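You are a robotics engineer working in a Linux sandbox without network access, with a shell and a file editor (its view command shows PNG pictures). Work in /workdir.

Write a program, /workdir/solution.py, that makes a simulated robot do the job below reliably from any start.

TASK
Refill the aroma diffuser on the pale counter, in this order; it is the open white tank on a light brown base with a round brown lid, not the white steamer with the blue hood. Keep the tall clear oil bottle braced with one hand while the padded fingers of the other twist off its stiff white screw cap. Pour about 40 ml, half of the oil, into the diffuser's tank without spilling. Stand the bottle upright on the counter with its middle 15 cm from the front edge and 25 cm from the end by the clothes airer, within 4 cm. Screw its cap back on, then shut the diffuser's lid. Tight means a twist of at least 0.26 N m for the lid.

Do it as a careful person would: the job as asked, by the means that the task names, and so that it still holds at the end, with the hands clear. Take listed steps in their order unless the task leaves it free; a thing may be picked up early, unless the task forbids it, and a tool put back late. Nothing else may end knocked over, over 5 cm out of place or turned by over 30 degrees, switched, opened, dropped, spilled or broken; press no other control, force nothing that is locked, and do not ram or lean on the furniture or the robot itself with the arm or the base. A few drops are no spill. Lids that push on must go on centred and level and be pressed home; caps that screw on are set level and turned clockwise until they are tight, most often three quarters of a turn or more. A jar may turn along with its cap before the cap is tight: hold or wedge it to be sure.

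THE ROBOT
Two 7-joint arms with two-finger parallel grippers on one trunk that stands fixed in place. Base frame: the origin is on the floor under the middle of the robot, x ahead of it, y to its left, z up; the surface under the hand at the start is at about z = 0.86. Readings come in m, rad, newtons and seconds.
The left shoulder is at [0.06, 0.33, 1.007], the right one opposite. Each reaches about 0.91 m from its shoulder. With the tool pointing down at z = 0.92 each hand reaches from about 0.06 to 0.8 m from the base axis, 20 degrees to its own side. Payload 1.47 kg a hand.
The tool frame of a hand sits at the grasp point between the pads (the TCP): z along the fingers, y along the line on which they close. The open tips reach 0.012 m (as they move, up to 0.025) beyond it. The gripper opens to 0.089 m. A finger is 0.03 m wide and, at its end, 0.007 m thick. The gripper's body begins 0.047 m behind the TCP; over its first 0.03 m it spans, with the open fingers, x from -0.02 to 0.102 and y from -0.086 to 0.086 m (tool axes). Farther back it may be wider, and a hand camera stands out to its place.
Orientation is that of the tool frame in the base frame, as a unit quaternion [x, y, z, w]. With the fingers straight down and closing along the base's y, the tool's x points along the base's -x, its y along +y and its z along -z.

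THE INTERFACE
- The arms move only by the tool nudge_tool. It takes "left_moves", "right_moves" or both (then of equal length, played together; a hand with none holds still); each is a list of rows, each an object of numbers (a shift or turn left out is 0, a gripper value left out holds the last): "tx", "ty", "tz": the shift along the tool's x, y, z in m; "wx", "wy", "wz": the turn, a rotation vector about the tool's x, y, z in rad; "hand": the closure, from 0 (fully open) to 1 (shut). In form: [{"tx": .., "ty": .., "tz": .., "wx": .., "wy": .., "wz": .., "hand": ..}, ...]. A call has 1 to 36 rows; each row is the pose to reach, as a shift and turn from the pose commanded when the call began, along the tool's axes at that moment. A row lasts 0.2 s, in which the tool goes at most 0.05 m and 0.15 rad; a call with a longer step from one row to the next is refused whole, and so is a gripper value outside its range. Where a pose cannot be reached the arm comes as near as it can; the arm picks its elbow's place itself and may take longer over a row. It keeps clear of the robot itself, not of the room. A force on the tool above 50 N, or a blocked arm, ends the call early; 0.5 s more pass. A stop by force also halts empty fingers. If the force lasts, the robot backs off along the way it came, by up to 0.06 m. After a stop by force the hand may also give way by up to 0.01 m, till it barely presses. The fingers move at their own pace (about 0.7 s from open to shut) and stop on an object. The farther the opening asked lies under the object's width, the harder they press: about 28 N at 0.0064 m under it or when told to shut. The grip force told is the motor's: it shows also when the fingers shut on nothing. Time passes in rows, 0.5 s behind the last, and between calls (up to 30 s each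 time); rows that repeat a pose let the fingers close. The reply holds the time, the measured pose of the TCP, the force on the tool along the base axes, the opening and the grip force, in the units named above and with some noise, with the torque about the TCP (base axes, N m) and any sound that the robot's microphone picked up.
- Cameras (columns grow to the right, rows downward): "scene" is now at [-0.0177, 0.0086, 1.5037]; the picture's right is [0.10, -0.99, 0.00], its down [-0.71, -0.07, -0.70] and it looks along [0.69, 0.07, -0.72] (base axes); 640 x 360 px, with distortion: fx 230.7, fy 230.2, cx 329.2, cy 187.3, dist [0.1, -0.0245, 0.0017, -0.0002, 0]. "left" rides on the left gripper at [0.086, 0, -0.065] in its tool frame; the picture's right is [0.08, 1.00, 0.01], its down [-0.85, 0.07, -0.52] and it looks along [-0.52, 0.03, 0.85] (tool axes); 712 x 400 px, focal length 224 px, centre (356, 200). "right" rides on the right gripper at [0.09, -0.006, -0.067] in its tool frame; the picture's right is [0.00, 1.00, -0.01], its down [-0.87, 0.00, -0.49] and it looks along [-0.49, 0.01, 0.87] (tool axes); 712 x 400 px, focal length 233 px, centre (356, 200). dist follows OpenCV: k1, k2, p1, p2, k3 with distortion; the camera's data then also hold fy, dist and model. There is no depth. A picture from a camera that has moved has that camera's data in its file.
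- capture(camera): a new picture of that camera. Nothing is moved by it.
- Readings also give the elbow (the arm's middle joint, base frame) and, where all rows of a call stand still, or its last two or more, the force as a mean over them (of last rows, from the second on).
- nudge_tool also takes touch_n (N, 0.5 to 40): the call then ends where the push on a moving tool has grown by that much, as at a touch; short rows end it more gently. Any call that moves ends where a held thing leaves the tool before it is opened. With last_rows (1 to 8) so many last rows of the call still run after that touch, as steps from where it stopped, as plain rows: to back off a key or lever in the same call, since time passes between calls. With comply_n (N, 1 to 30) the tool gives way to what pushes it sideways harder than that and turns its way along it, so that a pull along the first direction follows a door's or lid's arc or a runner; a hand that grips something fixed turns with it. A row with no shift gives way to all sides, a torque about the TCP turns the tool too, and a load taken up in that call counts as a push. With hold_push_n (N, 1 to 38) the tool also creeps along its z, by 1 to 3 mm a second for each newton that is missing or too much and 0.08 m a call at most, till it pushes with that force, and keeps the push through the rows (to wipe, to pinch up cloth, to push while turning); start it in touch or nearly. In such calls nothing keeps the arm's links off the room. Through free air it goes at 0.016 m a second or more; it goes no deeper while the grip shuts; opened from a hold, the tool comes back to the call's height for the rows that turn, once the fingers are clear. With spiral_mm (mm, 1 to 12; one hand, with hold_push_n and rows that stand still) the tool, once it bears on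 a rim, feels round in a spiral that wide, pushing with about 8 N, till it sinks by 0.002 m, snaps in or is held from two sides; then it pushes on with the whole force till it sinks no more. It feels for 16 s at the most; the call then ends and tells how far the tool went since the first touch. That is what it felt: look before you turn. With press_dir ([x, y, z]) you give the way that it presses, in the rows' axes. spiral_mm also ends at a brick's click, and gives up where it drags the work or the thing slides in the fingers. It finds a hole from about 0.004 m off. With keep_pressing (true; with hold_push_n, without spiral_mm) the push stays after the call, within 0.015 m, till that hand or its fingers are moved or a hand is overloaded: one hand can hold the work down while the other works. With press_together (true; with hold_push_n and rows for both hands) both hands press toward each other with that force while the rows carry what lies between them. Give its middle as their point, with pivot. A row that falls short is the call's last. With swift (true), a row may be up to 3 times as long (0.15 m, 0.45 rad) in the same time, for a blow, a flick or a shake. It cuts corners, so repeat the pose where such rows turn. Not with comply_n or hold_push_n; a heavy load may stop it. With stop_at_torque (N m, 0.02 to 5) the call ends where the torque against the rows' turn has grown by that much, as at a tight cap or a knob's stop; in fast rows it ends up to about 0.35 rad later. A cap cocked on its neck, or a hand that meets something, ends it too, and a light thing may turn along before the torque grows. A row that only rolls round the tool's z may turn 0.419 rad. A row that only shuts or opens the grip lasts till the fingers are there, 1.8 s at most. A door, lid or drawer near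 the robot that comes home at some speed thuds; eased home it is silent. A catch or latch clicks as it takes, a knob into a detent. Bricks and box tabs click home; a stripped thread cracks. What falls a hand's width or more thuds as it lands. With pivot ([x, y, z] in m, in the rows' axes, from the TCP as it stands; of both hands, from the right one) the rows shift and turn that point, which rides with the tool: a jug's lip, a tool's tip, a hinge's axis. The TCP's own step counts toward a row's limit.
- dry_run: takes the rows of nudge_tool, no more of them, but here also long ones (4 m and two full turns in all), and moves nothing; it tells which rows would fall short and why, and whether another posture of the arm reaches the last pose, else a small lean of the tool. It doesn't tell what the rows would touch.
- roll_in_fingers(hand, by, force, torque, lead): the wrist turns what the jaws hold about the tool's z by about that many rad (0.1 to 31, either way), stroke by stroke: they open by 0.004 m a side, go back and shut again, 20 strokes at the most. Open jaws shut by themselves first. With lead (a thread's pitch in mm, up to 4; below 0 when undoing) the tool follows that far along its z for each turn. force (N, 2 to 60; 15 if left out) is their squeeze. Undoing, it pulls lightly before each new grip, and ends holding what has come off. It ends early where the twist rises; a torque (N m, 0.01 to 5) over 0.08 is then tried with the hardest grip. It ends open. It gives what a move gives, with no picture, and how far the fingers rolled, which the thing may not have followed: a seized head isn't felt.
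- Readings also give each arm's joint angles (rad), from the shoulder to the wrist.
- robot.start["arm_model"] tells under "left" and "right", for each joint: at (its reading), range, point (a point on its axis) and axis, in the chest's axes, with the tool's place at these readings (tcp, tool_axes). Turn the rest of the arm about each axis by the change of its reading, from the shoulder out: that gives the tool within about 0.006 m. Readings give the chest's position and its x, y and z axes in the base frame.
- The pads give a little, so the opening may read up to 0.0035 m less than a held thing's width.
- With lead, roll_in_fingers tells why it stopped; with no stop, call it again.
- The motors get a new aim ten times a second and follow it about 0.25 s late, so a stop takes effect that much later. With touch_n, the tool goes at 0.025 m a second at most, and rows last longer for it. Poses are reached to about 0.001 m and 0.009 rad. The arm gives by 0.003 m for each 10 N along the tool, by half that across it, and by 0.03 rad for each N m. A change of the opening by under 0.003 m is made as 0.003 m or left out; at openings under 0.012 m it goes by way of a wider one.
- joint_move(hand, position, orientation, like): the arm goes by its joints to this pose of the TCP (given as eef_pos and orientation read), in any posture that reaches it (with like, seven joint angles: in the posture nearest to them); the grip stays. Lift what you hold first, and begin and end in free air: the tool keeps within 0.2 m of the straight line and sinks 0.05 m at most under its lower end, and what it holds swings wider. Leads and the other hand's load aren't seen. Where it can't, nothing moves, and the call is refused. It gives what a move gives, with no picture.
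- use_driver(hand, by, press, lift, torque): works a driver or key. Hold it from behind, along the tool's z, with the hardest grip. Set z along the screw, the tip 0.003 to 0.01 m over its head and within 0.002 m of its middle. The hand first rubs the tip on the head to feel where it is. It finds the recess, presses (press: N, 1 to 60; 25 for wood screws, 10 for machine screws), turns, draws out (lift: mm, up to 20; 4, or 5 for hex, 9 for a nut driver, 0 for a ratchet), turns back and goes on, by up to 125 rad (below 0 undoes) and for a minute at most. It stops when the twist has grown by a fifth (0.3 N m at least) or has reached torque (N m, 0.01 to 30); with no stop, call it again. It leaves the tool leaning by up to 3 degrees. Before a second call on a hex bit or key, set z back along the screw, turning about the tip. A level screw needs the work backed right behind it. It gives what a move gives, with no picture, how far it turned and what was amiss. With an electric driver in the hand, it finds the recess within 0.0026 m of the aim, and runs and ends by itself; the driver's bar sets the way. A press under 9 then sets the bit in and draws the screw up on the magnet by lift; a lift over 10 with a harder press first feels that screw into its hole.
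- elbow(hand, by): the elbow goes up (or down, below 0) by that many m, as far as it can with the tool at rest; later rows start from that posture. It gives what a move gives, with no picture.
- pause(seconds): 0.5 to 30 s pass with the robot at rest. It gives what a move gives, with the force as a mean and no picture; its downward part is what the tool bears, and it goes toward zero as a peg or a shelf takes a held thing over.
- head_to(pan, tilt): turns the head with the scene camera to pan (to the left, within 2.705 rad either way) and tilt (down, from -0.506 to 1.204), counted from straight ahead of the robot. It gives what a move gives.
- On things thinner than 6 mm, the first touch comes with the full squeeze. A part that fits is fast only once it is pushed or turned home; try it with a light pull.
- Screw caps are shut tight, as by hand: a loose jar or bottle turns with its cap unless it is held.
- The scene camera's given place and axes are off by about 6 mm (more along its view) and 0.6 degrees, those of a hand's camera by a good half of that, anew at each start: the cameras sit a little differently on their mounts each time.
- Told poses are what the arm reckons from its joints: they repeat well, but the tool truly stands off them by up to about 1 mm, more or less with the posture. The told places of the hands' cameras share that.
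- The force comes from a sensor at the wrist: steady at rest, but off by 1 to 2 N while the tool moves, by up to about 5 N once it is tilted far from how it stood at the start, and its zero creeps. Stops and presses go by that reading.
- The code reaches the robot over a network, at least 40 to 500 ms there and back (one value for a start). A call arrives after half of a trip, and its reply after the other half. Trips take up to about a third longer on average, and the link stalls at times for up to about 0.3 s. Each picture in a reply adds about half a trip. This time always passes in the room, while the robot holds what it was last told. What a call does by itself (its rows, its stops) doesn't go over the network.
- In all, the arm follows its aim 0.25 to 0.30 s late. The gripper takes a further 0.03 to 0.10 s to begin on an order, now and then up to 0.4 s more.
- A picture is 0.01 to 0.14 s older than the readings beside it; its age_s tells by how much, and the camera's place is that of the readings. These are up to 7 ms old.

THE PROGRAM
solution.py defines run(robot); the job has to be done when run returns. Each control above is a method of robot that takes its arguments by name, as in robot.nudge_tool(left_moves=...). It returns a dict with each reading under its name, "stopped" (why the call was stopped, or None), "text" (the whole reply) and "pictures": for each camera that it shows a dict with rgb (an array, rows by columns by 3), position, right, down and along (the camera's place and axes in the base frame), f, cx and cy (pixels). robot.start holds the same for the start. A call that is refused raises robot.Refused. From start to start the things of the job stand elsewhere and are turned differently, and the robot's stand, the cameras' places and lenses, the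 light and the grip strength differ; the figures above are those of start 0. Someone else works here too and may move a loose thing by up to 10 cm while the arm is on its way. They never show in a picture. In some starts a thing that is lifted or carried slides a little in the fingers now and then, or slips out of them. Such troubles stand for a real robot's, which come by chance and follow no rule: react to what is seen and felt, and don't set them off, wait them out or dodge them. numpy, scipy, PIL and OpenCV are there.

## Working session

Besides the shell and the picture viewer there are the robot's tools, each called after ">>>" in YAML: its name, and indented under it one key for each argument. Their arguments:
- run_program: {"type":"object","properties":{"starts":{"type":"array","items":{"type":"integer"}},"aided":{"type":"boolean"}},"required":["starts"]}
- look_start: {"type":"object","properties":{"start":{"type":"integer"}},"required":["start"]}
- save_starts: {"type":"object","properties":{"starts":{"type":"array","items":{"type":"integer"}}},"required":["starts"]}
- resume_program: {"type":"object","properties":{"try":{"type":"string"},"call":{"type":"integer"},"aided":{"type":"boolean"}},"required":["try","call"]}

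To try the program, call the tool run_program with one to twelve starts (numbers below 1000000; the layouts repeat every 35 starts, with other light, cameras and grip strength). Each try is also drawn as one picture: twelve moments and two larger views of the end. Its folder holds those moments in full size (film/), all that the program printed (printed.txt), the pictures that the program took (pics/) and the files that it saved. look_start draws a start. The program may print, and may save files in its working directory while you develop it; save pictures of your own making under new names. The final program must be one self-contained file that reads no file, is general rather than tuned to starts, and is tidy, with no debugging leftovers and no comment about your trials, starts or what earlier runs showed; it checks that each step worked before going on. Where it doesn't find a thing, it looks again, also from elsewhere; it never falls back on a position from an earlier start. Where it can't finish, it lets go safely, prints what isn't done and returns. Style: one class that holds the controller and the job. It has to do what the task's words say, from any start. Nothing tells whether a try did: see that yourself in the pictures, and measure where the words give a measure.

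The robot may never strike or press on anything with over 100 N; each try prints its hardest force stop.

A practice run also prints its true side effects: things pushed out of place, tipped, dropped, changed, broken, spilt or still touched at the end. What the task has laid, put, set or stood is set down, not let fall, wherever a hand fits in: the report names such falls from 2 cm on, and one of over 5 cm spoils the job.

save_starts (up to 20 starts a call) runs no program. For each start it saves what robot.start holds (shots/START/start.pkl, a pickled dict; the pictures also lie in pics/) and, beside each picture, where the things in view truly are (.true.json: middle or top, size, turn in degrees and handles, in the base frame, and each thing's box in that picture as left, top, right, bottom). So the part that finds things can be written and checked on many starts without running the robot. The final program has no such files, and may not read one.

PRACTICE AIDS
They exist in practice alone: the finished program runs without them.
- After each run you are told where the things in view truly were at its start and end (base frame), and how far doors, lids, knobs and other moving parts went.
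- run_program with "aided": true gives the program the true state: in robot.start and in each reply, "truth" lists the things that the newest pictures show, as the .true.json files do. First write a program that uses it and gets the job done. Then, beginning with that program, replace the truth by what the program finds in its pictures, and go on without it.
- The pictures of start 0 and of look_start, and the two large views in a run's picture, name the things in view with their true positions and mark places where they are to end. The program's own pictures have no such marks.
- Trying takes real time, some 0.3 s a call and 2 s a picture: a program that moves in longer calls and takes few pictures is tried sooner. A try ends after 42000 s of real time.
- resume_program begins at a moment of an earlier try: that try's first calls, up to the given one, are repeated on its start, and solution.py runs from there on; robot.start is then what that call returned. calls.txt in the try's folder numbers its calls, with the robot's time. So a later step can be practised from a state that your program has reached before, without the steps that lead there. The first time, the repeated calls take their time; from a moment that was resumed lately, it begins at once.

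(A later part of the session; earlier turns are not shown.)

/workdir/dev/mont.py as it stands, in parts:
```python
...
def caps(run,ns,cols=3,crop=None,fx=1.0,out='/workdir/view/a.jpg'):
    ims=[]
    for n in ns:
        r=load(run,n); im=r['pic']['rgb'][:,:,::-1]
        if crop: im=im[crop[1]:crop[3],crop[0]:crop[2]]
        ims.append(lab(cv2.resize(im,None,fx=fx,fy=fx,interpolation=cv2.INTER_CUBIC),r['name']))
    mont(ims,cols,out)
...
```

```bash
cd /workdir && ls -la . src dev runs && for f in src/*.py; do echo "#### $f"; cat $f; done
```

```text
.:
total 48
drwxr-xr-x  9 agent agent 4096 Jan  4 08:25 .
drwxr-xr-x 22 root  root  4096 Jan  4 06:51 ..
drwxr-xr-x  2 agent agent 4096 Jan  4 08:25 dev
drwxr-xr-x  2 agent agent 4096 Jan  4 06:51 pics
drwxr-xr-x  7 agent agent 4096 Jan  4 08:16 runs
drwxr-xr-x 42 agent agent 4096 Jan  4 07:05 shots
-rw-r--r--  1 agent agent 6480 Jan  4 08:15 solution.py
drwxr-xr-x  2 agent agent 4096 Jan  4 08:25 src
drwxr-xr-x  3 agent agent 4096 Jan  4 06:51 start0
drwxr-xr-x  2 agent agent 4096 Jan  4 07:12 view

dev:
total 76
drwxr-xr-x 2 agent agent  4096 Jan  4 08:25 .
drwxr-xr-x 9 agent agent  4096 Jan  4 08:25 ..
-rw-r--r-- 1 agent agent  3269 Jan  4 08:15 base.py
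-rwxr-xr-x 1 agent agent    51 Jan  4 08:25 build.sh
-rw-r--r-- 1 agent agent  1246 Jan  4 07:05 e1.py
-rw-r--r-- 1 agent agent  1377 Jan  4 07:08 e2.py
-rw-r--r-- 1 agent agent  1336 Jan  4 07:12 e3.py
-rw-r--r-- 1 agent agent  3211 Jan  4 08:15 e4.py
-rw-r--r-- 1 agent agent   794 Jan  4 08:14 k1.py
-rw-r--r-- 1 agent agent  1285 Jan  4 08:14 kin.py
-rw-r--r-- 1 agent agent  2487 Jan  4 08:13 mont.py
-rw-r--r-- 1 agent agent 15761 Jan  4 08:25 sol.py
-rw-r--r-- 1 agent agent   793 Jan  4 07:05 summ.py
-rw-r--r-- 1 agent agent   955 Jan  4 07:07 summ2.py
-rw-r--r-- 1 agent agent  1370 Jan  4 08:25 t1.py
-rw-r--r-- 1 agent agent  1887 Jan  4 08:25 t2.py

runs:
total 28
drwxr-xr-x 7 agent agent 4096 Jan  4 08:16 .
drwxr-xr-x 9 agent agent 4096 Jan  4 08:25 ..
drwxr-xr-x 4 agent agent 4096 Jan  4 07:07 003_start0
drwxr-xr-x 4 agent agent 4096 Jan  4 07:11 004_start0
drwxr-xr-x 4 agent agent 4096 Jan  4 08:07 005_start0
drwxr-xr-x 4 agent agent 4096 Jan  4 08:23 006_start2
drwxr-xr-x 4 agent agent 4096 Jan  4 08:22 006_start6

src:
total 36
drwxr-xr-x 2 agent agent 4096 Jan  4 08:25 .
drwxr-xr-x 9 agent agent 4096 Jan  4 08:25 ..
-rw-r--r-- 1 agent agent 1110 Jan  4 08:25 00_head.py
-rw-r--r-- 1 agent agent  635 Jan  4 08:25 05_init.py
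-rw-r--r-- 1 agent agent 2412 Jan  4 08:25 10_geom.py
-rw-r--r-- 1 agent agent 3392 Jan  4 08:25 20_views.py
-rw-r--r-- 1 agent agent 8212 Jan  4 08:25 30_room.py
#### src/00_head.py
"""Refill the aroma diffuser: uncap the oil, pour half of it, stand and cap the bottle, shut the lid.

The left hand holds the bottle from the side and pours; the right hand works the cap from above.
Things are found by fitting their shapes to the pictures. Lengths are in m, angles in degrees
unless they go to the robot, and volumes in ml. A pose is a pair (position, rotation matrix).
"""
import cv2
import numpy as np
from scipy.optimize import minimize
from scipy.spatial.transform import Rotation

UP = np.array([0.0, 0.0, 1.0])
CAMERAS = ("scene", "left", "right")

COUNTER_THICKNESS = 0.035

# The bottle, measured from the middle of its foot.
BODY_HALF = 0.038
BODY_SQUARENESS = 3.5
RING_HEIGHT = 0.106
MOUTH_HEIGHT = 0.213
CAP_TOP = 0.216
CAP_RADIUS = 0.018
CAP_LENGTH = 0.03

# The diffuser, measured from the middle of its foot, and its lid, measured from the hinge.
RIM_HEIGHT = 0.115
HINGE = np.array([0.056, 0.0, 0.116])
LID_PROFILE = ((0.0, 0.053), (0.025, 0.053), (0.082, 0.007))
TAB_ROOT, TAB_END, TAB_BACK = 0.109, 0.128, 0.007


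class DiffuserRefill:
    """The controller and the job."""

#### src/05_init.py
    def __init__(self, robot):
        self.robot = robot
        self.reading = robot.start
        self.random = np.random.default_rng(0)
        self.corner = self.counter_axes = None
        self.diffuser_shape = (
            np.vstack([self.outline(half, z, 9.0, 16) for half, z in ((0.065, 0.004), (0.065, 0.036), (0.058, 0.045))]),
            np.vstack([self.outline(half, z, 4.0, 16) for half, z in ((0.052, 0.045), (0.05, RIM_HEIGHT))]),
            np.vstack([self.outline(radius, z, count=16) for z, radius in LID_PROFILE]) - [HINGE[0], 0, 0],
            self.grid([-TAB_END, -0.1], [-0.014, 0.014], [0.002, TAB_BACK]))

#### src/10_geom.py
    # ------------------------------------------------------------------ geometry

    @staticmethod
    def unit(v):
        v = np.asarray(v, float)
        return v / np.maximum(np.linalg.norm(v, axis=-1, keepdims=True), 1e-9)

    @staticmethod
    def heading(azimuth, dip=0.0):
        """Unit vector at this azimuth that dips below the level by this much."""
        a, d = np.broadcast_arrays(np.radians(azimuth), np.radians(dip))
        return np.stack([np.cos(a) * np.cos(d), np.sin(a) * np.cos(d), -np.sin(d)], -1)

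    @staticmethod
    def azimuth(v):
        return np.degrees(np.arctan2(v[..., 1], v[..., 0]))

    @staticmethod
    def wrap(angle, period=360.0):
        return (angle + period / 2) % period - period / 2

    @staticmethod
    def turn(axis, angle=1.0):
        """Rotation matrices about axes whose length scales the angle."""
        v = np.asarray(axis, float) * np.radians(angle)[..., None]
        return Rotation.from_rotvec(v.reshape(-1, 3)).as_matrix().reshape(v.shape + (3,))

    @classmethod
    def frame(cls, z, x):
        """Axes with z as given and x as near to the given x as can be."""
        z = cls.unit(z)
        x = cls.unit(x - z * np.sum(x * z, -1, keepdims=True))
        return np.stack(np.broadcast_arrays(x, np.cross(z, x), z), -1)

    @classmethod
    def outline(cls, half, height, squareness=2.0, count=24):
        """Points round a level circle or rounded square."""
        rays = cls.heading(np.arange(count) * 360.0 / count)
        reach = np.sum(np.abs(rays) ** squareness, -1, keepdims=True) ** (1 / squareness)
        return half * rays / reach + height * UP

    @staticmethod
    def grid(*axes):
        return np.stack(np.meshgrid(*axes, indexing="ij"), -1).reshape(-1, len(axes))

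    def search(self, score, start, spread, rounds=12, count=150):
        """Maximise a score that takes many parameter rows at once; gives the best row and its score."""
        best = np.array(start, float)
        mean, cov = best, np.diag(np.square(spread))
        for _ in range(rounds):
            rows = np.vstack([best, mean, self.random.multivariate_normal(mean, cov, count)])
            values = score(rows)
            elite = rows[np.argsort(-values)[:count // 8]]
            cov = 0.25 * cov + 0.6 * (elite - mean).T @ (elite - mean) / len(elite)
            best, mean = elite[0], elite.mean(0)
        return best, values.max()

#### src/20_views.py
    # ------------------------------------------------------------------ pictures

    def make_view(self, camera, picture):
        """A picture with maps that hardly depend on the light: warm (red over blue) and pink."""
        view = dict(picture, camera=camera)
        rgb = cv2.GaussianBlur(picture["rgb"].astype(np.float32), (0, 0), 0.7)
        red, green, blue = cv2.split(np.log(rgb + 15))
        view["light"] = (red + green + blue) / 3
        view["lit"] = (rgb.max(2) > 45).astype(np.float32)
        usable = view["lit"] * (rgb.max(2) < 250)
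        pale = (usable > 0) & (view["light"] > np.median(view["light"]))
        for name, tint in (("warm", red - blue), ("pink", (red + blue) / 2 - green)):
            view["raw_" + name] = tint
            view[name] = (tint - (np.median(tint[pale]) if pale.any() else 0)) * usable
        return view

    def look(self, *cameras):
        views = []
        for camera in cameras:
            self.reading = self.robot.capture(camera=camera)
            views.append(self.make_view(camera, self.reading["pictures"][camera]))
        return views

    @staticmethod
    def project(view, points):
        """Pixel indices of points; those behind the camera land far outside the picture."""
        rays = points - view["position"]
        depth = np.maximum(rays @ view["along"], 1e-3)
        x, y = rays @ view["right"] / depth, rays @ view["down"] / depth
        if "dist" in view:
            k1, k2, p1, p2, k3 = view["dist"]
            rr = np.minimum(x * x + y * y, 3.0)
            gain = 1 + rr * (k1 + rr * (k2 + rr * k3))
            x, y = (x * gain + 2 * p1 * x * y + p2 * (rr + 2 * x * x),
                    y * gain + 2 * p2 * x * y + p1 * (rr + 2 * y * y))
        return np.stack([view["cx"] + view["f"] * x, view["cy"] + view.get("fy", view["f"]) * y], -1) - 0.5

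    @staticmethod
    def sample(image, pixels):
        """Values of a map at pixel places, NaN outside it."""
        rows, columns = image.shape
        inside = np.all((pixels >= 0) & (pixels < [columns - 1, rows - 1]), -1)
        x, y = np.moveaxis(np.where(inside[..., None], pixels, 0), -1, 0)
        i, j = y.astype(int), x.astype(int)
        upper = image[i, j] + (x - j) * (image[i, j + 1] - image[i, j])
        lower = image[i + 1, j] + (x - j) * (image[i + 1, j + 1] - image[i + 1, j])
        return np.where(inside, upper + (y - i) * (lower - upper), np.nan)

    def read(self, view, name, points):
        return np.nan_to_num(self.sample(view[name], self.project(view, points)))

    def facing(self, view, places, offsets):
        """Points at offsets (toward the camera, across, up) from each place."""
        toward = self.unit((view["position"] - places) * [1, 1, 0])
        axes = np.stack(np.broadcast_arrays(toward, np.cross(UP, toward), UP), -2)
        return places[:, None] + np.asarray(offsets, float) @ axes

    def spot_contrast(self, view, name, places, radius, limit):
        """How far a ball at each place stands out in a map from what is seen round it."""
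        axes = self.frame(places - view["position"], np.array([0.0, 0.1, 1.0])).transpose(0, 2, 1)
        inner, outer = (np.clip(self.read(view, name, places[:, None] + self.outline(r, 0, count=10) @ axes) / limit,
                                -0.3, 1).mean(1) for r in (0.5 * radius, 1.9 * radius))
        return inner - 0.7 * outer

#### src/30_room.py
    # ------------------------------------------------------------------ finding the counter and its things

    def on_counter(self, depth, along, height=0.0):
        """The point this far behind the front edge, from the left end and above the top."""
        return self.corner + np.stack(np.broadcast_arrays(depth, -along, height), -1) @ self.counter_axes.T

    def counter_places(self, height=0.0, step=0.01):
        depth, along = self.grid(np.arange(0.06, 0.6, step), np.arange(0.05, 0.8, step)).T
        return self.on_counter(depth, along, height)

    def fit_counter(self, views, height):
        """Fit the front edge and the left end, where the pale top meets the dark below it."""
        def contrasts(rows, gap):
            corner = np.c_[rows[:, :2], np.full(len(rows), height)]
            back, along = self.heading(rows[:, 2]), self.heading(rows[:, 2] - 90)
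            sums = []
            for run, inward, length in ((along, back, 0.8), (back, along, 0.4)):
                steps = []
                for view in views:
                    sees_side = np.sum((view["position"] - corner) * inward, -1, keepdims=True) < 0
                    edge = ((corner - COUNTER_THICKNESS * sees_side * UP)[:, None]
                            + np.linspace(0.01, length, 20)[:, None] * run[:, None])
                    inner, outer = (self.sample(view["light"], self.project(view, edge + side * inward[:, None]))
                                    for side in (gap, -gap))
                    steps.append(np.nan_to_num(np.tanh((inner - outer) / 0.6)).mean(1))
                sums.append(np.mean(steps, 0))
            return np.array(sums)

        rows = self.grid(np.arange(0.06, 0.44, 0.025), np.arange(0.15, 0.55, 0.025), np.arange(-15, 16, 3.0))
        best = rows[contrasts(rows, 0.025).sum(0).argmax()]
        for gap in (0.012, 0.004):
            best, _ = self.search(lambda r: contrasts(r, gap).sum(0), best, [gap, gap, 100 * gap], 6, 80)
        self.corner, self.counter_axes = np.array([best[0], best[1], height]), self.turn(UP, best[2])
        return contrasts(best[None], 0.008).min()

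    def find_neighbours(self, views):
        """The tall things near the job as (place, radius, height): the blue hood and the pink pump."""
        found = []
        for name, limit, level, size, radius, height in (("warm", -0.22, 0.2, 0.05, 0.085, 0.24),
                                                         ("pink", 0.25, 0.155, 0.016, 0.035, 0.18)):
            places = self.counter_places(level, 0.008)
            values = np.mean([self.spot_contrast(view, name, places, size, limit) for view in views], 0)
            if values.max() > 0.15:
                found.append((places[values.argmax()] - level * UP, radius, height))
        return found

    def spot_bottle(self, views):
        """Rough place of the standing bottle, from its cool label and cap, blue band and amber foot."""
        sides = (-1, 1)
        parts = (
            (-1.0, [(0.036, y, z) for y in (-0.025, 0, 0.025) for z in (0.05, 0.075, 0.1)]),
            (-1.0, [(0.036, y, 0.022) for y in (-0.02, 0, 0.02)]),
            (-1.0, [(0, 0.008 * s, z) for s in sides for z in (0.195, 0.212)]),
            (1.0, [(0.037, y, 0.002) for y in (-0.02, 0, 0.02)]),
            (1.2, [(0, 0.058 * s, z) for s in sides for z in (0.01, 0.05, 0.09)]),
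            (0.8, [(0, 0.033 * s, z) for s in sides for z in (0.195, 0.215)] + [(-0.025, 0, 0.235)]))

        def score(places):
            return np.mean([sum(weight * np.clip(self.read(view, "warm", self.facing(view, places, offsets)),
                                                 -0.14, 0.06).mean(1) for weight, offsets in parts)
                            for view in views], 0)

        places = self.counter_places()
        return self.search(score, places[score(places).argmax()], [0.006, 0.006, 0], 4, 60)

    def diffuser_parts(self, state):
        """Corner points of base, tank, lid and tab; the state is (x, y, z, yaw, lid angle, two tilts)."""
        axes = self.turn([state[5], state[6], 0]) @ self.turn(UP, state[3])
        swing = self.turn([0, 1, 0], state[4])
        base, tank, lid, tab = self.diffuser_shape
        return [state[:3] + part @ axes.T for part in (base, tank, HINGE + lid @ swing.T, HINGE + tab @ swing.T)]

    def spot_diffuser(self, views):
        """Rough state of the open diffuser: a white tank on a brown base, beside a raised brown lid."""
        places, lid = self.counter_places(), self.counter_places(0.17)
        parts = ((1.0, [(0.066, y, 0.025) for y in (-0.035, -0.012, 0.012, 0.035)]
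                  + [(0.02, y, 0.035) for y in (-0.064, 0.064)]),
                 (-0.6, [(0.05, y, z) for y in (-0.03, 0, 0.03) for z in (0.07, 0.1)]),
                 (-0.6, [(0.105, y, 0) for y in (-0.04, 0, 0.04)] + [(0.02, y, 0.02) for y in (-0.105, 0.105)]))
        body = np.mean([sum(weight * np.clip(self.read(view, "warm", self.facing(view, places, offsets)) / 0.25,
                                             -0.3, 1).mean(1) for weight, offsets in parts) for view in views], 0)
        raised = np.mean([self.spot_contrast(view, "warm", lid, 0.045, 0.25) for view in views], 0)
        bodies, lids = np.argsort(-body)[:150], np.argsort(-raised)[:300]
        apart = places[lids] - places[bodies, None]
        total = body[bodies, None] + raised[lids] - ((np.linalg.norm(apart, axis=-1) - 0.082) / 0.04) ** 2
        i, j = np.unravel_index(total.argmax(), total.shape)
        return np.array([*places[bodies[i]], self.azimuth(apart[i, j]), 90, 0, 0])

    def fit_diffuser(self, views, state, rounds=2):
        """Refine the diffuser's state by matching its drawn shape to the warm maps; gives it and the match."""
        patches = []
        for view in views:
            pixels = self.project(view, np.vstack(self.diffuser_parts(state)))
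            pad = 0.15 * np.ptp(pixels, axis=0).max()
            limit = view["warm"].shape[::-1]
            low, high = (np.clip(p, 0, limit).astype(int) for p in (pixels.min(0) - pad, pixels.max(0) + pad))
            if np.min(high - low) < 20:
                continue
            size = np.round((high - low) * 170 / np.max(high - low)).astype(int)
            warm, lit = (cv2.resize(view[name][low[1]:high[1], low[0]:high[0]], tuple(size.tolist()))
                         for name in ("warm", "lit"))
            warm = np.clip(warm, -0.12, 0.35)
            warm = (warm - np.sum(warm * lit) / (lit.sum() + 1)) * lit
            weight = 0.3 if view["camera"] == "scene" else 1.0
            patches.append((view, low, size / (high - low), warm / (np.linalg.norm(warm) + 1e-6), lit, weight))

        def match(trial):
            parts, total = self.diffuser_parts(trial), 0.0
            ends = np.cumsum([len(part) for part in parts])[:-1]
            for view, low, zoom, warm, lit, weight in patches:
                pixels = (self.project(view, np.vstack(parts)) - low + 0.5) * zoom - 0.5
                drawn = np.zeros_like(warm)
                for corners, tint in zip(np.split(np.clip(pixels * 16, -3e4, 3e4).astype(np.int32), ends),
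                                         (1.0, -0.3, 1.0, 1.0)):
                    cv2.fillConvexPoly(drawn, cv2.convexHull(corners), tint, shift=4)
                drawn *= lit
                power = np.vdot(drawn, drawn) - drawn.sum() ** 2 / (lit.sum() + 1)
                total += weight * np.vdot(drawn, warm) / np.sqrt(power + 1)
            return total / (sum(patch[-1] for patch in patches) + 1e-9)

        def cost(steps):
            trial = state + steps * scale
            return (-match(trial) + 0.0004 * np.sum(trial[5:] ** 2) + 20 * (trial[2] - self.corner[2]) ** 2
                    + 0.002 * (trial[4] - np.clip(trial[4], 0, 95)) ** 2)

        scale = np.array([0.01, 0.01, 0.006, 12, 10, 2, 2])
        for _ in range(rounds):
            simplex = np.vstack([np.zeros(7), -np.eye(7)])
            fit = minimize(cost, simplex[0], method="Nelder-Mead",
                           options=dict(initial_simplex=simplex, maxfev=220, xatol=0.03, fatol=1e-4))
            state, scale = state + fit.x * scale, -0.6 * scale
        return state, match(state)
```

```bash
cd /workdir && for f in dev/base.py dev/kin.py dev/mont.py dev/summ.py dev/t1.py dev/build.sh dev/e4.py; do echo "#### $f"; cat $f; done
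```

```text
#### dev/base.py
import numpy as np, pickle, os
from scipy.spatial.transform import Rotation as Rot
def frame(z,x):
    z=np.array(z,float); z/=np.linalg.norm(z); x=np.array(x,float); x-=z*(x@z); x/=np.linalg.norm(x)
    return np.column_stack([x,np.cross(z,x),z])
class B:
    def __init__(s,robot):
        s.r=robot; s.last=robot.start; s.cmd={h:s.pose(h) for h in('left','right')}; s.n=0
    def pose(s,h): return np.array(s.last[h+'_eef_pos']),Rot.from_quat(s.last[h+'_orientation']).as_matrix()
    def rows(s,h,poses,v=0.04,w=0.12,hand=None):
        p0,R0=s.cmd[h]; pa,Ra=p0,R0; out=[]
        for p,R in poses:
            p=np.array(p,float); rv=Rot.from_matrix(Ra.T@R).as_rotvec()
            n=max(1,int(np.ceil(max(np.linalg.norm(p-pa)/v,np.linalg.norm(rv)/w))))
            for k in range(1,n+1): out.append((pa+(p-pa)*k/n,Ra@Rot.from_rotvec(rv*k/n).as_matrix()))
            pa,Ra=p,R
        return out
    def go(s,h,p,R=None,v=0.04,w=0.12,hand=None,hold=0,**kw):
        if R is None: R=s.cmd[h][1]
        return s.play(h,s.rows(h,[(p,R)],v,w)+[(np.array(p,float),R)]*hold,hand,**kw)
    def play(s,h,path,hand=None,**kw):
        while path:
            part,path=path[:36],path[36:]; p0,R0=s.cmd[h]; rows=[]
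            for p,R in part:
                t=R0.T@(p-p0); w=Rot.from_matrix(R0.T@R).as_rotvec()
                r=dict(zip(('tx','ty','tz','wx','wy','wz'),map(float,[*t,*w])))
                if hand is not None: r['hand']=hand
                rows.append(r)
            s.last=s.r.nudge_tool(**{h+'_moves':rows},**kw)
            s.cmd[h]=part[-1]
            pm,Rm=s.pose(h); e=np.linalg.norm(pm-part[-1][0]); a=Rot.from_matrix(Rm.T@part[-1][1]).magnitude()
            if s.last['stopped'] or e>0.005 or a>0.03:
                print('!!',h,s.last['stopped'],round(e,4),round(a,3)); s.cmd[h]=(pm,Rm); break
        return s.last
    def jm(s,h,p,R,**kw):
        s.last=s.r.joint_move(hand=h,position=[float(x) for x in p],orientation=[float(x) for x in Rot.from_matrix(R).as_quat()],**kw)
        s.cmd[h]=(np.array(p,float),R); return s.last
    def grip(s,h,c,n=1):
        s.last=s.r.nudge_tool(**{h+'_moves':[{'hand':c}]*n}); return s.last
    def cap(s,c,tag=''):
        r=s.r.capture(camera=c); s.n+=1
        pickle.dump({k:v for k,v in r.items()},open(f'c{s.n:02d}_{c}_{tag}.pkl','wb')); return r
    def show(s,h,t=''):
        l=s.last; print(t,l['time_s'],h,l[h+'_eef_pos'],'F',l[h+'_wrist_force'],'T',l[h+'_ft_torque'],'w',l[h+'_grip_width'],l[h+'_grasp_force'],'q',l[h+'_joint angles'],l['stopped'])
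def truth(r): return {t['name']:t for t in r['truth']}
def brief(r):
    return ' | '.join(l for l in r['text'].split('\n') if not any(l.startswith(k) for k in('chest','head','left_el','right_el')))
def uv(deg): return np.array([np.cos(np.radians(deg)),np.sin(np.radians(deg)),0])
UP=np.array([0,0,1.])
def rot(ax,deg): return Rot.from_rotvec(np.array(ax,float)/np.linalg.norm(ax)*np.radians(deg)).as_matrix()
def extra(r): return [l for l in r['text'].split('\n') if not l.startswith(('left_','right_','time','chest','head','left joints','right joints'))]
def tr(b,names,c='scene'):
    T=truth(b.cap(c))
    for n in names:
        t=T.get(n); print('   ',n,t and {k:t[k] for k in('centre','yaw','tilt','now') if k in t})
    return T
#### dev/kin.py
import numpy as np
from scipy.spatial.transform import Rotation as Rot
class Kin:
    def __init__(s,start,h):
        m=start['arm_model'][h]; c=np.array(start['chest position'])
        s.at=np.array(m['at']); s.lim=np.array(m['range']); s.P=np.array(m['point'])+c; s.A=np.array(m['axis']); s.A/=np.linalg.norm(s.A,axis=1)[:,None]
        s.tcp=np.array(m['tcp'])+c; s.R=np.array(m['tool_axes']).T
    def fk(s,q):
        q=np.atleast_2d(q); n=len(q); R=np.tile(np.eye(3),(n,1,1)); t=np.zeros((n,3)); P=[];A=[]
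        for j in range(7):
            p=R@s.P[j]+t; P.append(p); A.append(R@s.A[j])
            R=R@Rot.from_rotvec(np.outer(q[:,j]-s.at[j],s.A[j])).as_matrix(); t=p-R@s.P[j]
        return R@s.tcp+t,R@s.R,np.stack(P,1),np.stack(A,1)
    def ik(s,q,p,R,it=30):
        q=np.atleast_2d(q).astype(float).copy()
        for _ in range(it):
            pc,Rc,P,A=s.fk(q); e=np.c_[p-pc,0.25*Rot.from_matrix(R@Rc.transpose(0,2,1)).as_rotvec()]
            J=np.concatenate([np.cross(A,pc[:,None]-P),0.25*A],2).transpose(0,2,1)
            dq=(J.transpose(0,2,1)@np.linalg.solve(J@J.transpose(0,2,1)+1e-4*np.eye(6),e[...,None]))[...,0]
            dq/=np.maximum(1,np.abs(dq).max(1)/0.3)[:,None]; q=np.clip(q+dq,s.lim[:,0],s.lim[:,1])
        return q,np.linalg.norm(e,axis=1)
#### dev/mont.py
import cv2,numpy as np,sys
def mont(ims,cols,out):
    h=max(i.shape[0] for i in ims); w=max(i.shape[1] for i in ims)
    rows=(len(ims)+cols-1)//cols
    M=np.zeros((rows*h,cols*w,3),np.uint8)
    for k,i in enumerate(ims):
        M[k//cols*h:k//cols*h+i.shape[0],k%cols*w:k%cols*w+i.shape[1]]=i
    cv2.imwrite(out,M)
def lab(im,t):
    im=im.copy(); cv2.putText(im,str(t),(4,18),0,0.6,(0,0,0),3); cv2.putText(im,str(t),(4,18),0,0.6,(0,255,255),1); return im
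def pics(run,names,cols=3,crop=None,fx=1.0,out='/workdir/view/a.jpg'):
    import glob
    d=glob.glob(f'/workdir/runs/{run}*')[0]+'/pics/'; ims=[]
    for n in names:
        f=glob.glob(d+(('%03d'%n) if isinstance(n,int) else n)+'*.png')[0]; im=cv2.imread(f)
        if crop: im=im[crop[1]:crop[3],crop[0]:crop[2]]
        ims.append(lab(cv2.resize(im,None,fx=fx,fy=fx,interpolation=cv2.INTER_CUBIC),f.split('/')[-1][:-4]))
    mont(ims,cols,out)
def load(run,n):
    import glob,pickle
    d=sorted(glob.glob(f'/workdir/runs/{run}*'))[0]; f=glob.glob(d+'/c%02d_*.pkl'%n)[0]
    r=pickle.load(open(f,'rb')); r['pic']=list(r['pictures'].values())[0]; r['name']=f.split('/')[-1][:-4]; return r
def caps(run,ns,cols=3,crop=None,fx=1.0,out='/workdir/view/a.jpg'):
    ims=[]
    for n in ns:
        r=load(run,n); im=r['pic']['rgb'][:,:,::-1]
        if crop: im=im[crop[1]:crop[3],crop[0]:crop[2]]
        ims.append(lab(cv2.resize(im,None,fx=fx,fy=fx,interpolation=cv2.INTER_CUBIC),r['name']))
    mont(ims,cols,out)
def proj(p,X):
    X=np.asarray(X,float)-p['position']; z=X@p['along']; x=X@p['right']/z; y=X@p['down']/z
    if 'dist' in p:
        k1,k2,p1,p2,k3=p['dist']; r=x*x+y*y; g=1+k1*r+k2*r*r+k3*r**3
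        x,y=x*g+2*p1*x*y+p2*(r+2*x*x),y*g+p1*(r+2*y*y)+2*p2*x*y
    return np.stack([p['cx']+p['f']*x,p['cy']+p.get('fy',p['f'])*y],-1)
def ortho(p,o,ex,ey,xr,yr,s=4000,grid=0.01):
    xs=np.arange(xr[0],xr[1],1/s); ys=np.arange(yr[1],yr[0],-1/s)
    X=np.array(o)+xs[None,:,None]*np.array(ex)+ys[:,None,None]*np.array(ey); u=(proj(p,X)-0.5).astype(np.float32)
    im=cv2.remap(p['rgb'][:,:,::-1],u[...,0],u[...,1],cv2.INTER_CUBIC)
    for gx in np.arange(np.ceil(xr[0]/grid),xr[1]/grid):
        for gy in np.arange(np.ceil(yr[0]/grid),yr[1]/grid):
            c=(int(round((gx*grid-xr[0])*s)),int(round((yr[1]-gy*grid)*s))); cv2.circle(im,c,1,(0,0,255) if gx==0 or gy%5==0 else (0,200,0),-1)
            if gx==np.ceil(xr[0]/grid): cv2.putText(im,str(int(gy)),(c[0]+2,c[1]+4),0,0.35,(255,0,0),1)
    return im
#### dev/summ.py
import json,glob,pickle,sys,os
import numpy as np
def truth(s):
    T={}
    for f in glob.glob(f'/workdir/shots/{s}/pics/*.true.json'):
        for t in json.load(open(f))['things']: T[t['name']]=t
    return T
if __name__=='__main__':
  for s in sorted(int(x) for x in os.listdir('shots')):
    T=truth(s); d=pickle.load(open(f'shots/{s}/start.pkl','rb'))
    if not T: print(s,'none'); continue
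    g=lambda n,k: T[n][k] if n in T else None
    print(s,'bot',g('diffuser oil bottle','centre'),g('diffuser oil bottle','size'),'cap',g('lid','size'),g('lid','foot_top_z'),'dif',g('aroma diffuser','centre'),g('aroma diffuser','size'),g('aroma diffuser','yaw'),'hood',g('aroma diffuser hood','now'),'ctr',g('grooming counter','centre'),g('grooming counter','size'),g('grooming counter','yaw'))
#### dev/t1.py
from summ import *; import sol,time,types
np.set_printoptions(precision=0,suppress=True,linewidth=200)
def corner(T):
    c=T['grooming counter']; a=np.radians(c['yaw']); u=np.array([np.cos(a),np.sin(a)]); v=np.array([u[1],-u[0]])
    return np.array(c['centre'][:2])+1.4*u-0.31*v
S=[int(x) for x in sys.argv[1:]] or sorted(int(x) for x in os.listdir('/workdir/shots'))
for s in S:
    T=truth(s); st=pickle.load(open(f'/workdir/shots/{s}/start.pkl','rb'))
    if not T: continue
    J=sol.DiffuserRefill(types.SimpleNamespace(start=st)); t=[time.time()]
    V=[J.make_view(c,p) for c,p in st['pictures'].items()]
    q=J.fit_counter(V,0.86); t.append(time.time())
    nb=J.find_neighbours(V); t.append(time.time())
    b,bq=J.spot_bottle(V); t.append(time.time())
    d0=J.spot_diffuser(V); d,dq=J.fit_diffuser(V,d0); t.append(time.time())
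    D=T['aroma diffuser']; dt=np.array([*D['centre'][:2],D['foot_top_z'][0]]); H=T.get('aroma diffuser hood')
    print(s,'ctr %.2f'%q,(J.corner[:2]-corner(T))*1e3,'%.1f'%(J.azimuth(J.counter_axes[:,1])-T['grooming counter']['yaw']),'| bot %.2f'%bq,(b-T['diffuser oil bottle']['centre'])[:2]*1e3,
      '| dif %.2f'%dq,(d0[:2]-dt[:2])*1e3,(d[:3]-dt)*1e3,J.wrap(np.array([d0[3],d[3]])-D['yaw']-90),'%.0f'%(d[4]-H['now']),d[5:],'| nb',[((p-J.corner)@J.counter_axes*100)[:2].round().tolist() for p,_,_ in nb])
print(np.diff(t)*1e3)
#### dev/build.sh
#!/bin/bash
cd /workdir; cat src/*.py > dev/sol.py
#### dev/e4.py
def run(robot):
    import time; t0=time.time()
    b=B(robot); T=truth(robot.start); BT='diffuser oil bottle'
    bot=np.array(T[BT]['centre']); z0=T[BT]['foot_top_z'][0]; H=T['aroma diffuser hood']; dif=np.array(T['aroma diffuser']['centre'])
    a=(T[BT]['yaw']+125)%90-125; z=uv(a); R=frame(z,UP)
    b.go('right',[0.3,-0.3,1.25])
    g=bot.copy(); g[2]=z0+0.08
    b.jm('left',g-z*0.12+[0,0,0.08],R,like=[0.4,0.2,-0.05,2.4,1.9,1.35,-2.65]); b.show('left'); b.cap('left')
    b.go('left',g-z*0.08); b.cap('left'); b.show('left')
    b.go('left',g,v=0.015); b.show('left'); b.cap('left')
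    for c in(0.17,0.22,0.27,1.0): b.grip('left',c,1); b.show('left',c); b.cap('left')
    Rr=frame([0,0,-1],[-1,0,0])
    c=np.array(tr(b,['lid',BT])['lid']['centre']); off=np.array([0.005,0.0,0]) if a>-80 else np.array([0.003,0.004,0])
    b.go('right',c+off+[0,0,0.06],Rr); b.cap('right')
    b.go('right',c+off+[0,0,0.007],v=0.01)
    b.grip('right',1.0,3); b.show('right'); b.show('left'); tr(b,['lid',BT],'right')
    r=b.last=robot.roll_in_fingers(hand='right',by=-12,force=60,lead=-3,torque=2.0); print(extra(r)); b.cmd['right']=b.pose('right'); b.show('right'); b.show('left'); b.cap('left')
    T=tr(b,['lid',BT],'right'); p=b.cmd['right'][0]
    b.go('right',p+[0,0,0.04],v=0.008); b.show('right'); T=tr(b,['lid',BT],'right'); b.cap('left')
    e=np.array(T[BT]['centre'])-T['lid']['centre']; e[2]=0; p=p+e+(np.array([0,0.003,0]) if a>-80 else 0)
    b.go('right',p+[0,0,0.025],v=0.008)
    r=b.go('right',p-[0,0,0.012],v=0.002,touch_n=3); print(extra(r)); b.show('right'); tr(b,['lid',BT],'right')
    r=b.last=robot.nudge_tool(right_moves=[{}]*10,hold_push_n=8,spiral_mm=5); print(extra(r)); b.show('right'); tr(b,['lid',BT],'right')
    r=b.last=robot.roll_in_fingers(hand='right',by=12,force=60,lead=3,torque=0.4); print(extra(r)); b.cmd['right']=b.pose('right'); b.show('right'); b.show('left'); tr(b,['lid',BT],'right')
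    b.grip('right',1.0,3); b.show('right')
    r=b.last=robot.nudge_tool(right_moves=[{'wz':0.02*k} for k in range(1,20)],stop_at_torque=0.45); print(extra(r)); b.show('right'); b.show('left'); tr(b,['lid',BT],'right');b.cmd['right']=b.pose('right')
    b.grip('right',0.3); b.go('right',b.cmd['right'][0]+[0,0,0.08]); b.go('right',[0.3,-0.3,1.25],Rr)
    b.grip('left',0.0); b.go('left',g-z*0.09); b.go('left',g-z*0.09+[0,0,0.22],hand=1.0); tr(b,['lid',BT])
    print('real',time.time()-t0)
    pv=np.array(H['pivot']); o=pv-dif; o[2]=0; o/=np.linalg.norm(o); ax=np.cross(UP,o)
    s=ax if ax@uv(-45)>0 else -ax
    def tip(th,r,h):
        t=np.radians(th); return pv+r*(-o*np.cos(t)+UP*np.sin(t))+h*(o*np.sin(t)+UP*np.cos(t))
    zt=s*np.cos(0.7)-UP*np.sin(0.7); Rl=frame(zt,UP)
    P=lambda th,h=0.025: tip(th,0.105,h)-zt*0.015
    b.go('left',P(100,0.04)+[0,0,0.08],Rl); b.show('left'); b.cap('left'); b.go('left',P(100,0.04),v=0.015); b.show('left')
    for th in range(90,-11,-10):
        r=b.go('left',P(th),v=0.005,hold=2,touch_n=12); b.show('left',th); print(extra(r)); tr(b,['aroma diffuser hood','aroma diffuser'],'left')
    b.go('left',b.cmd['left'][0]+[0,0,0.08]); tr(b,['aroma diffuser hood','aroma diffuser'],'left'); b.cap('scene')
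    print('real',time.time()-t0)
```

View /workdir/start0/pics/000_scene.png

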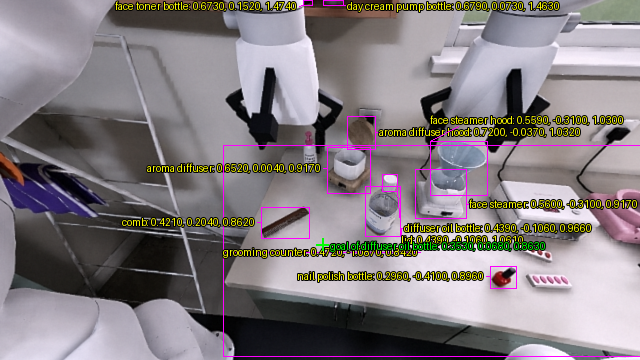

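```bash
cd /workdir && ls runs/*/ | head -150; cd dev && python -c "
from mont import *
caps('005',[4,7,9,11,13,16,20,24,28,31,33,34],3,None,0.75)
"
```

```text
runs/003_start0/:
c01_scene_.pkl
c02_scene_.pkl
c03_scene_.pkl
c04_scene_.pkl
c05_scene_.pkl
c06_scene_.pkl
c07_left_.pkl
c08_scene_.pkl
c09_left_.pkl
c10_scene_.pkl
c11_left_.pkl
c12_scene_.pkl
c13_left_.pkl
c14_scene_.pkl
c15_right_.pkl
c16_right_.pkl
c17_right_.pkl
c18_scene_.pkl
calls.txt
film
film.png
pics
printed.txt
solution.py

runs/004_start0/:
c01_left_.pkl
c02_left_.pkl
c03_left_.pkl
c04_right_.pkl
c05_right_.pkl
c06_right_.pkl
c07_scene_.pkl
c08_right_.pkl
c09_left_.pkl
c10_right_.pkl
calls.txt
film
film.png
pics
printed.txt
solution.py

runs/005_start0/:
c01_right_.pkl
c02_left_.pkl
c03_right_.pkl
c04_left_.pkl
c05_left_20.pkl
c06_left_40.pkl
c07_left_60.pkl
c08_left_70.pkl
c09_left_80.pkl
c10_left_84.pkl
c11_scene_84.pkl
c12_left_86.pkl
c13_left_88.pkl
c14_scene_88.pkl
c15_left_90.pkl
c16_left_92.pkl
c17_scene_92.pkl
c18_left_94.pkl
c19_left_96.pkl
c20_scene_96.pkl
c21_left_98.pkl
c22_left_100.pkl
c23_scene_100.pkl
c24_left_102.pkl
c25_left_104.pkl
c26_scene_104.pkl
c27_left_106.pkl
c28_left_108.pkl
c29_scene_108.pkl
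c30_left_110.pkl
c31_left_112.pkl
c32_scene_112.pkl
c33_left_114.pkl
c34_left_.pkl
c35_scene_.pkl
calls.txt
film
film.png
pics
printed.txt
solution.py

runs/006_start2/:
c01_left_.pkl
c02_left_.pkl
c03_left_.pkl
c04_left_.pkl
c05_left_.pkl
c06_left_.pkl
c07_left_.pkl
c08_scene_.pkl
c09_right_.pkl
c10_right_.pkl
c11_left_.pkl
c12_right_.pkl
c13_right_.pkl
c14_left_.pkl
c15_right_.pkl
c16_right_.pkl
c17_right_.pkl
c18_right_.pkl
c19_scene_.pkl
c20_left_.pkl
c21_left_.pkl
c22_left_.pkl
c23_left_.pkl
c24_left_.pkl
c25_left_.pkl
c26_left_.pkl
c27_left_.pkl
c28_left_.pkl
c29_left_.pkl
c30_left_.pkl
c31_left_.pkl
c32_left_.pkl
c33_scene_.pkl
calls.txt
film
film.png
pics
printed.txt
solution.py

runs/006_start6/:
c01_left_.pkl
c02_left_.pkl
c03_left_.pkl
c04_left_.pkl
c05_left_.pkl
c06_left_.pkl
c07_left_.pkl
c08_scene_.pkl
c09_right_.pkl
c10_right_.pkl
c11_left_.pkl
c12_right_.pkl
c13_right_.pkl
c14_left_.pkl
c15_right_.pkl
c16_right_.pkl
c17_right_.pkl
c18_right_.pkl
c19_scene_.pkl
c20_left_.pkl
c21_left_.pkl
```

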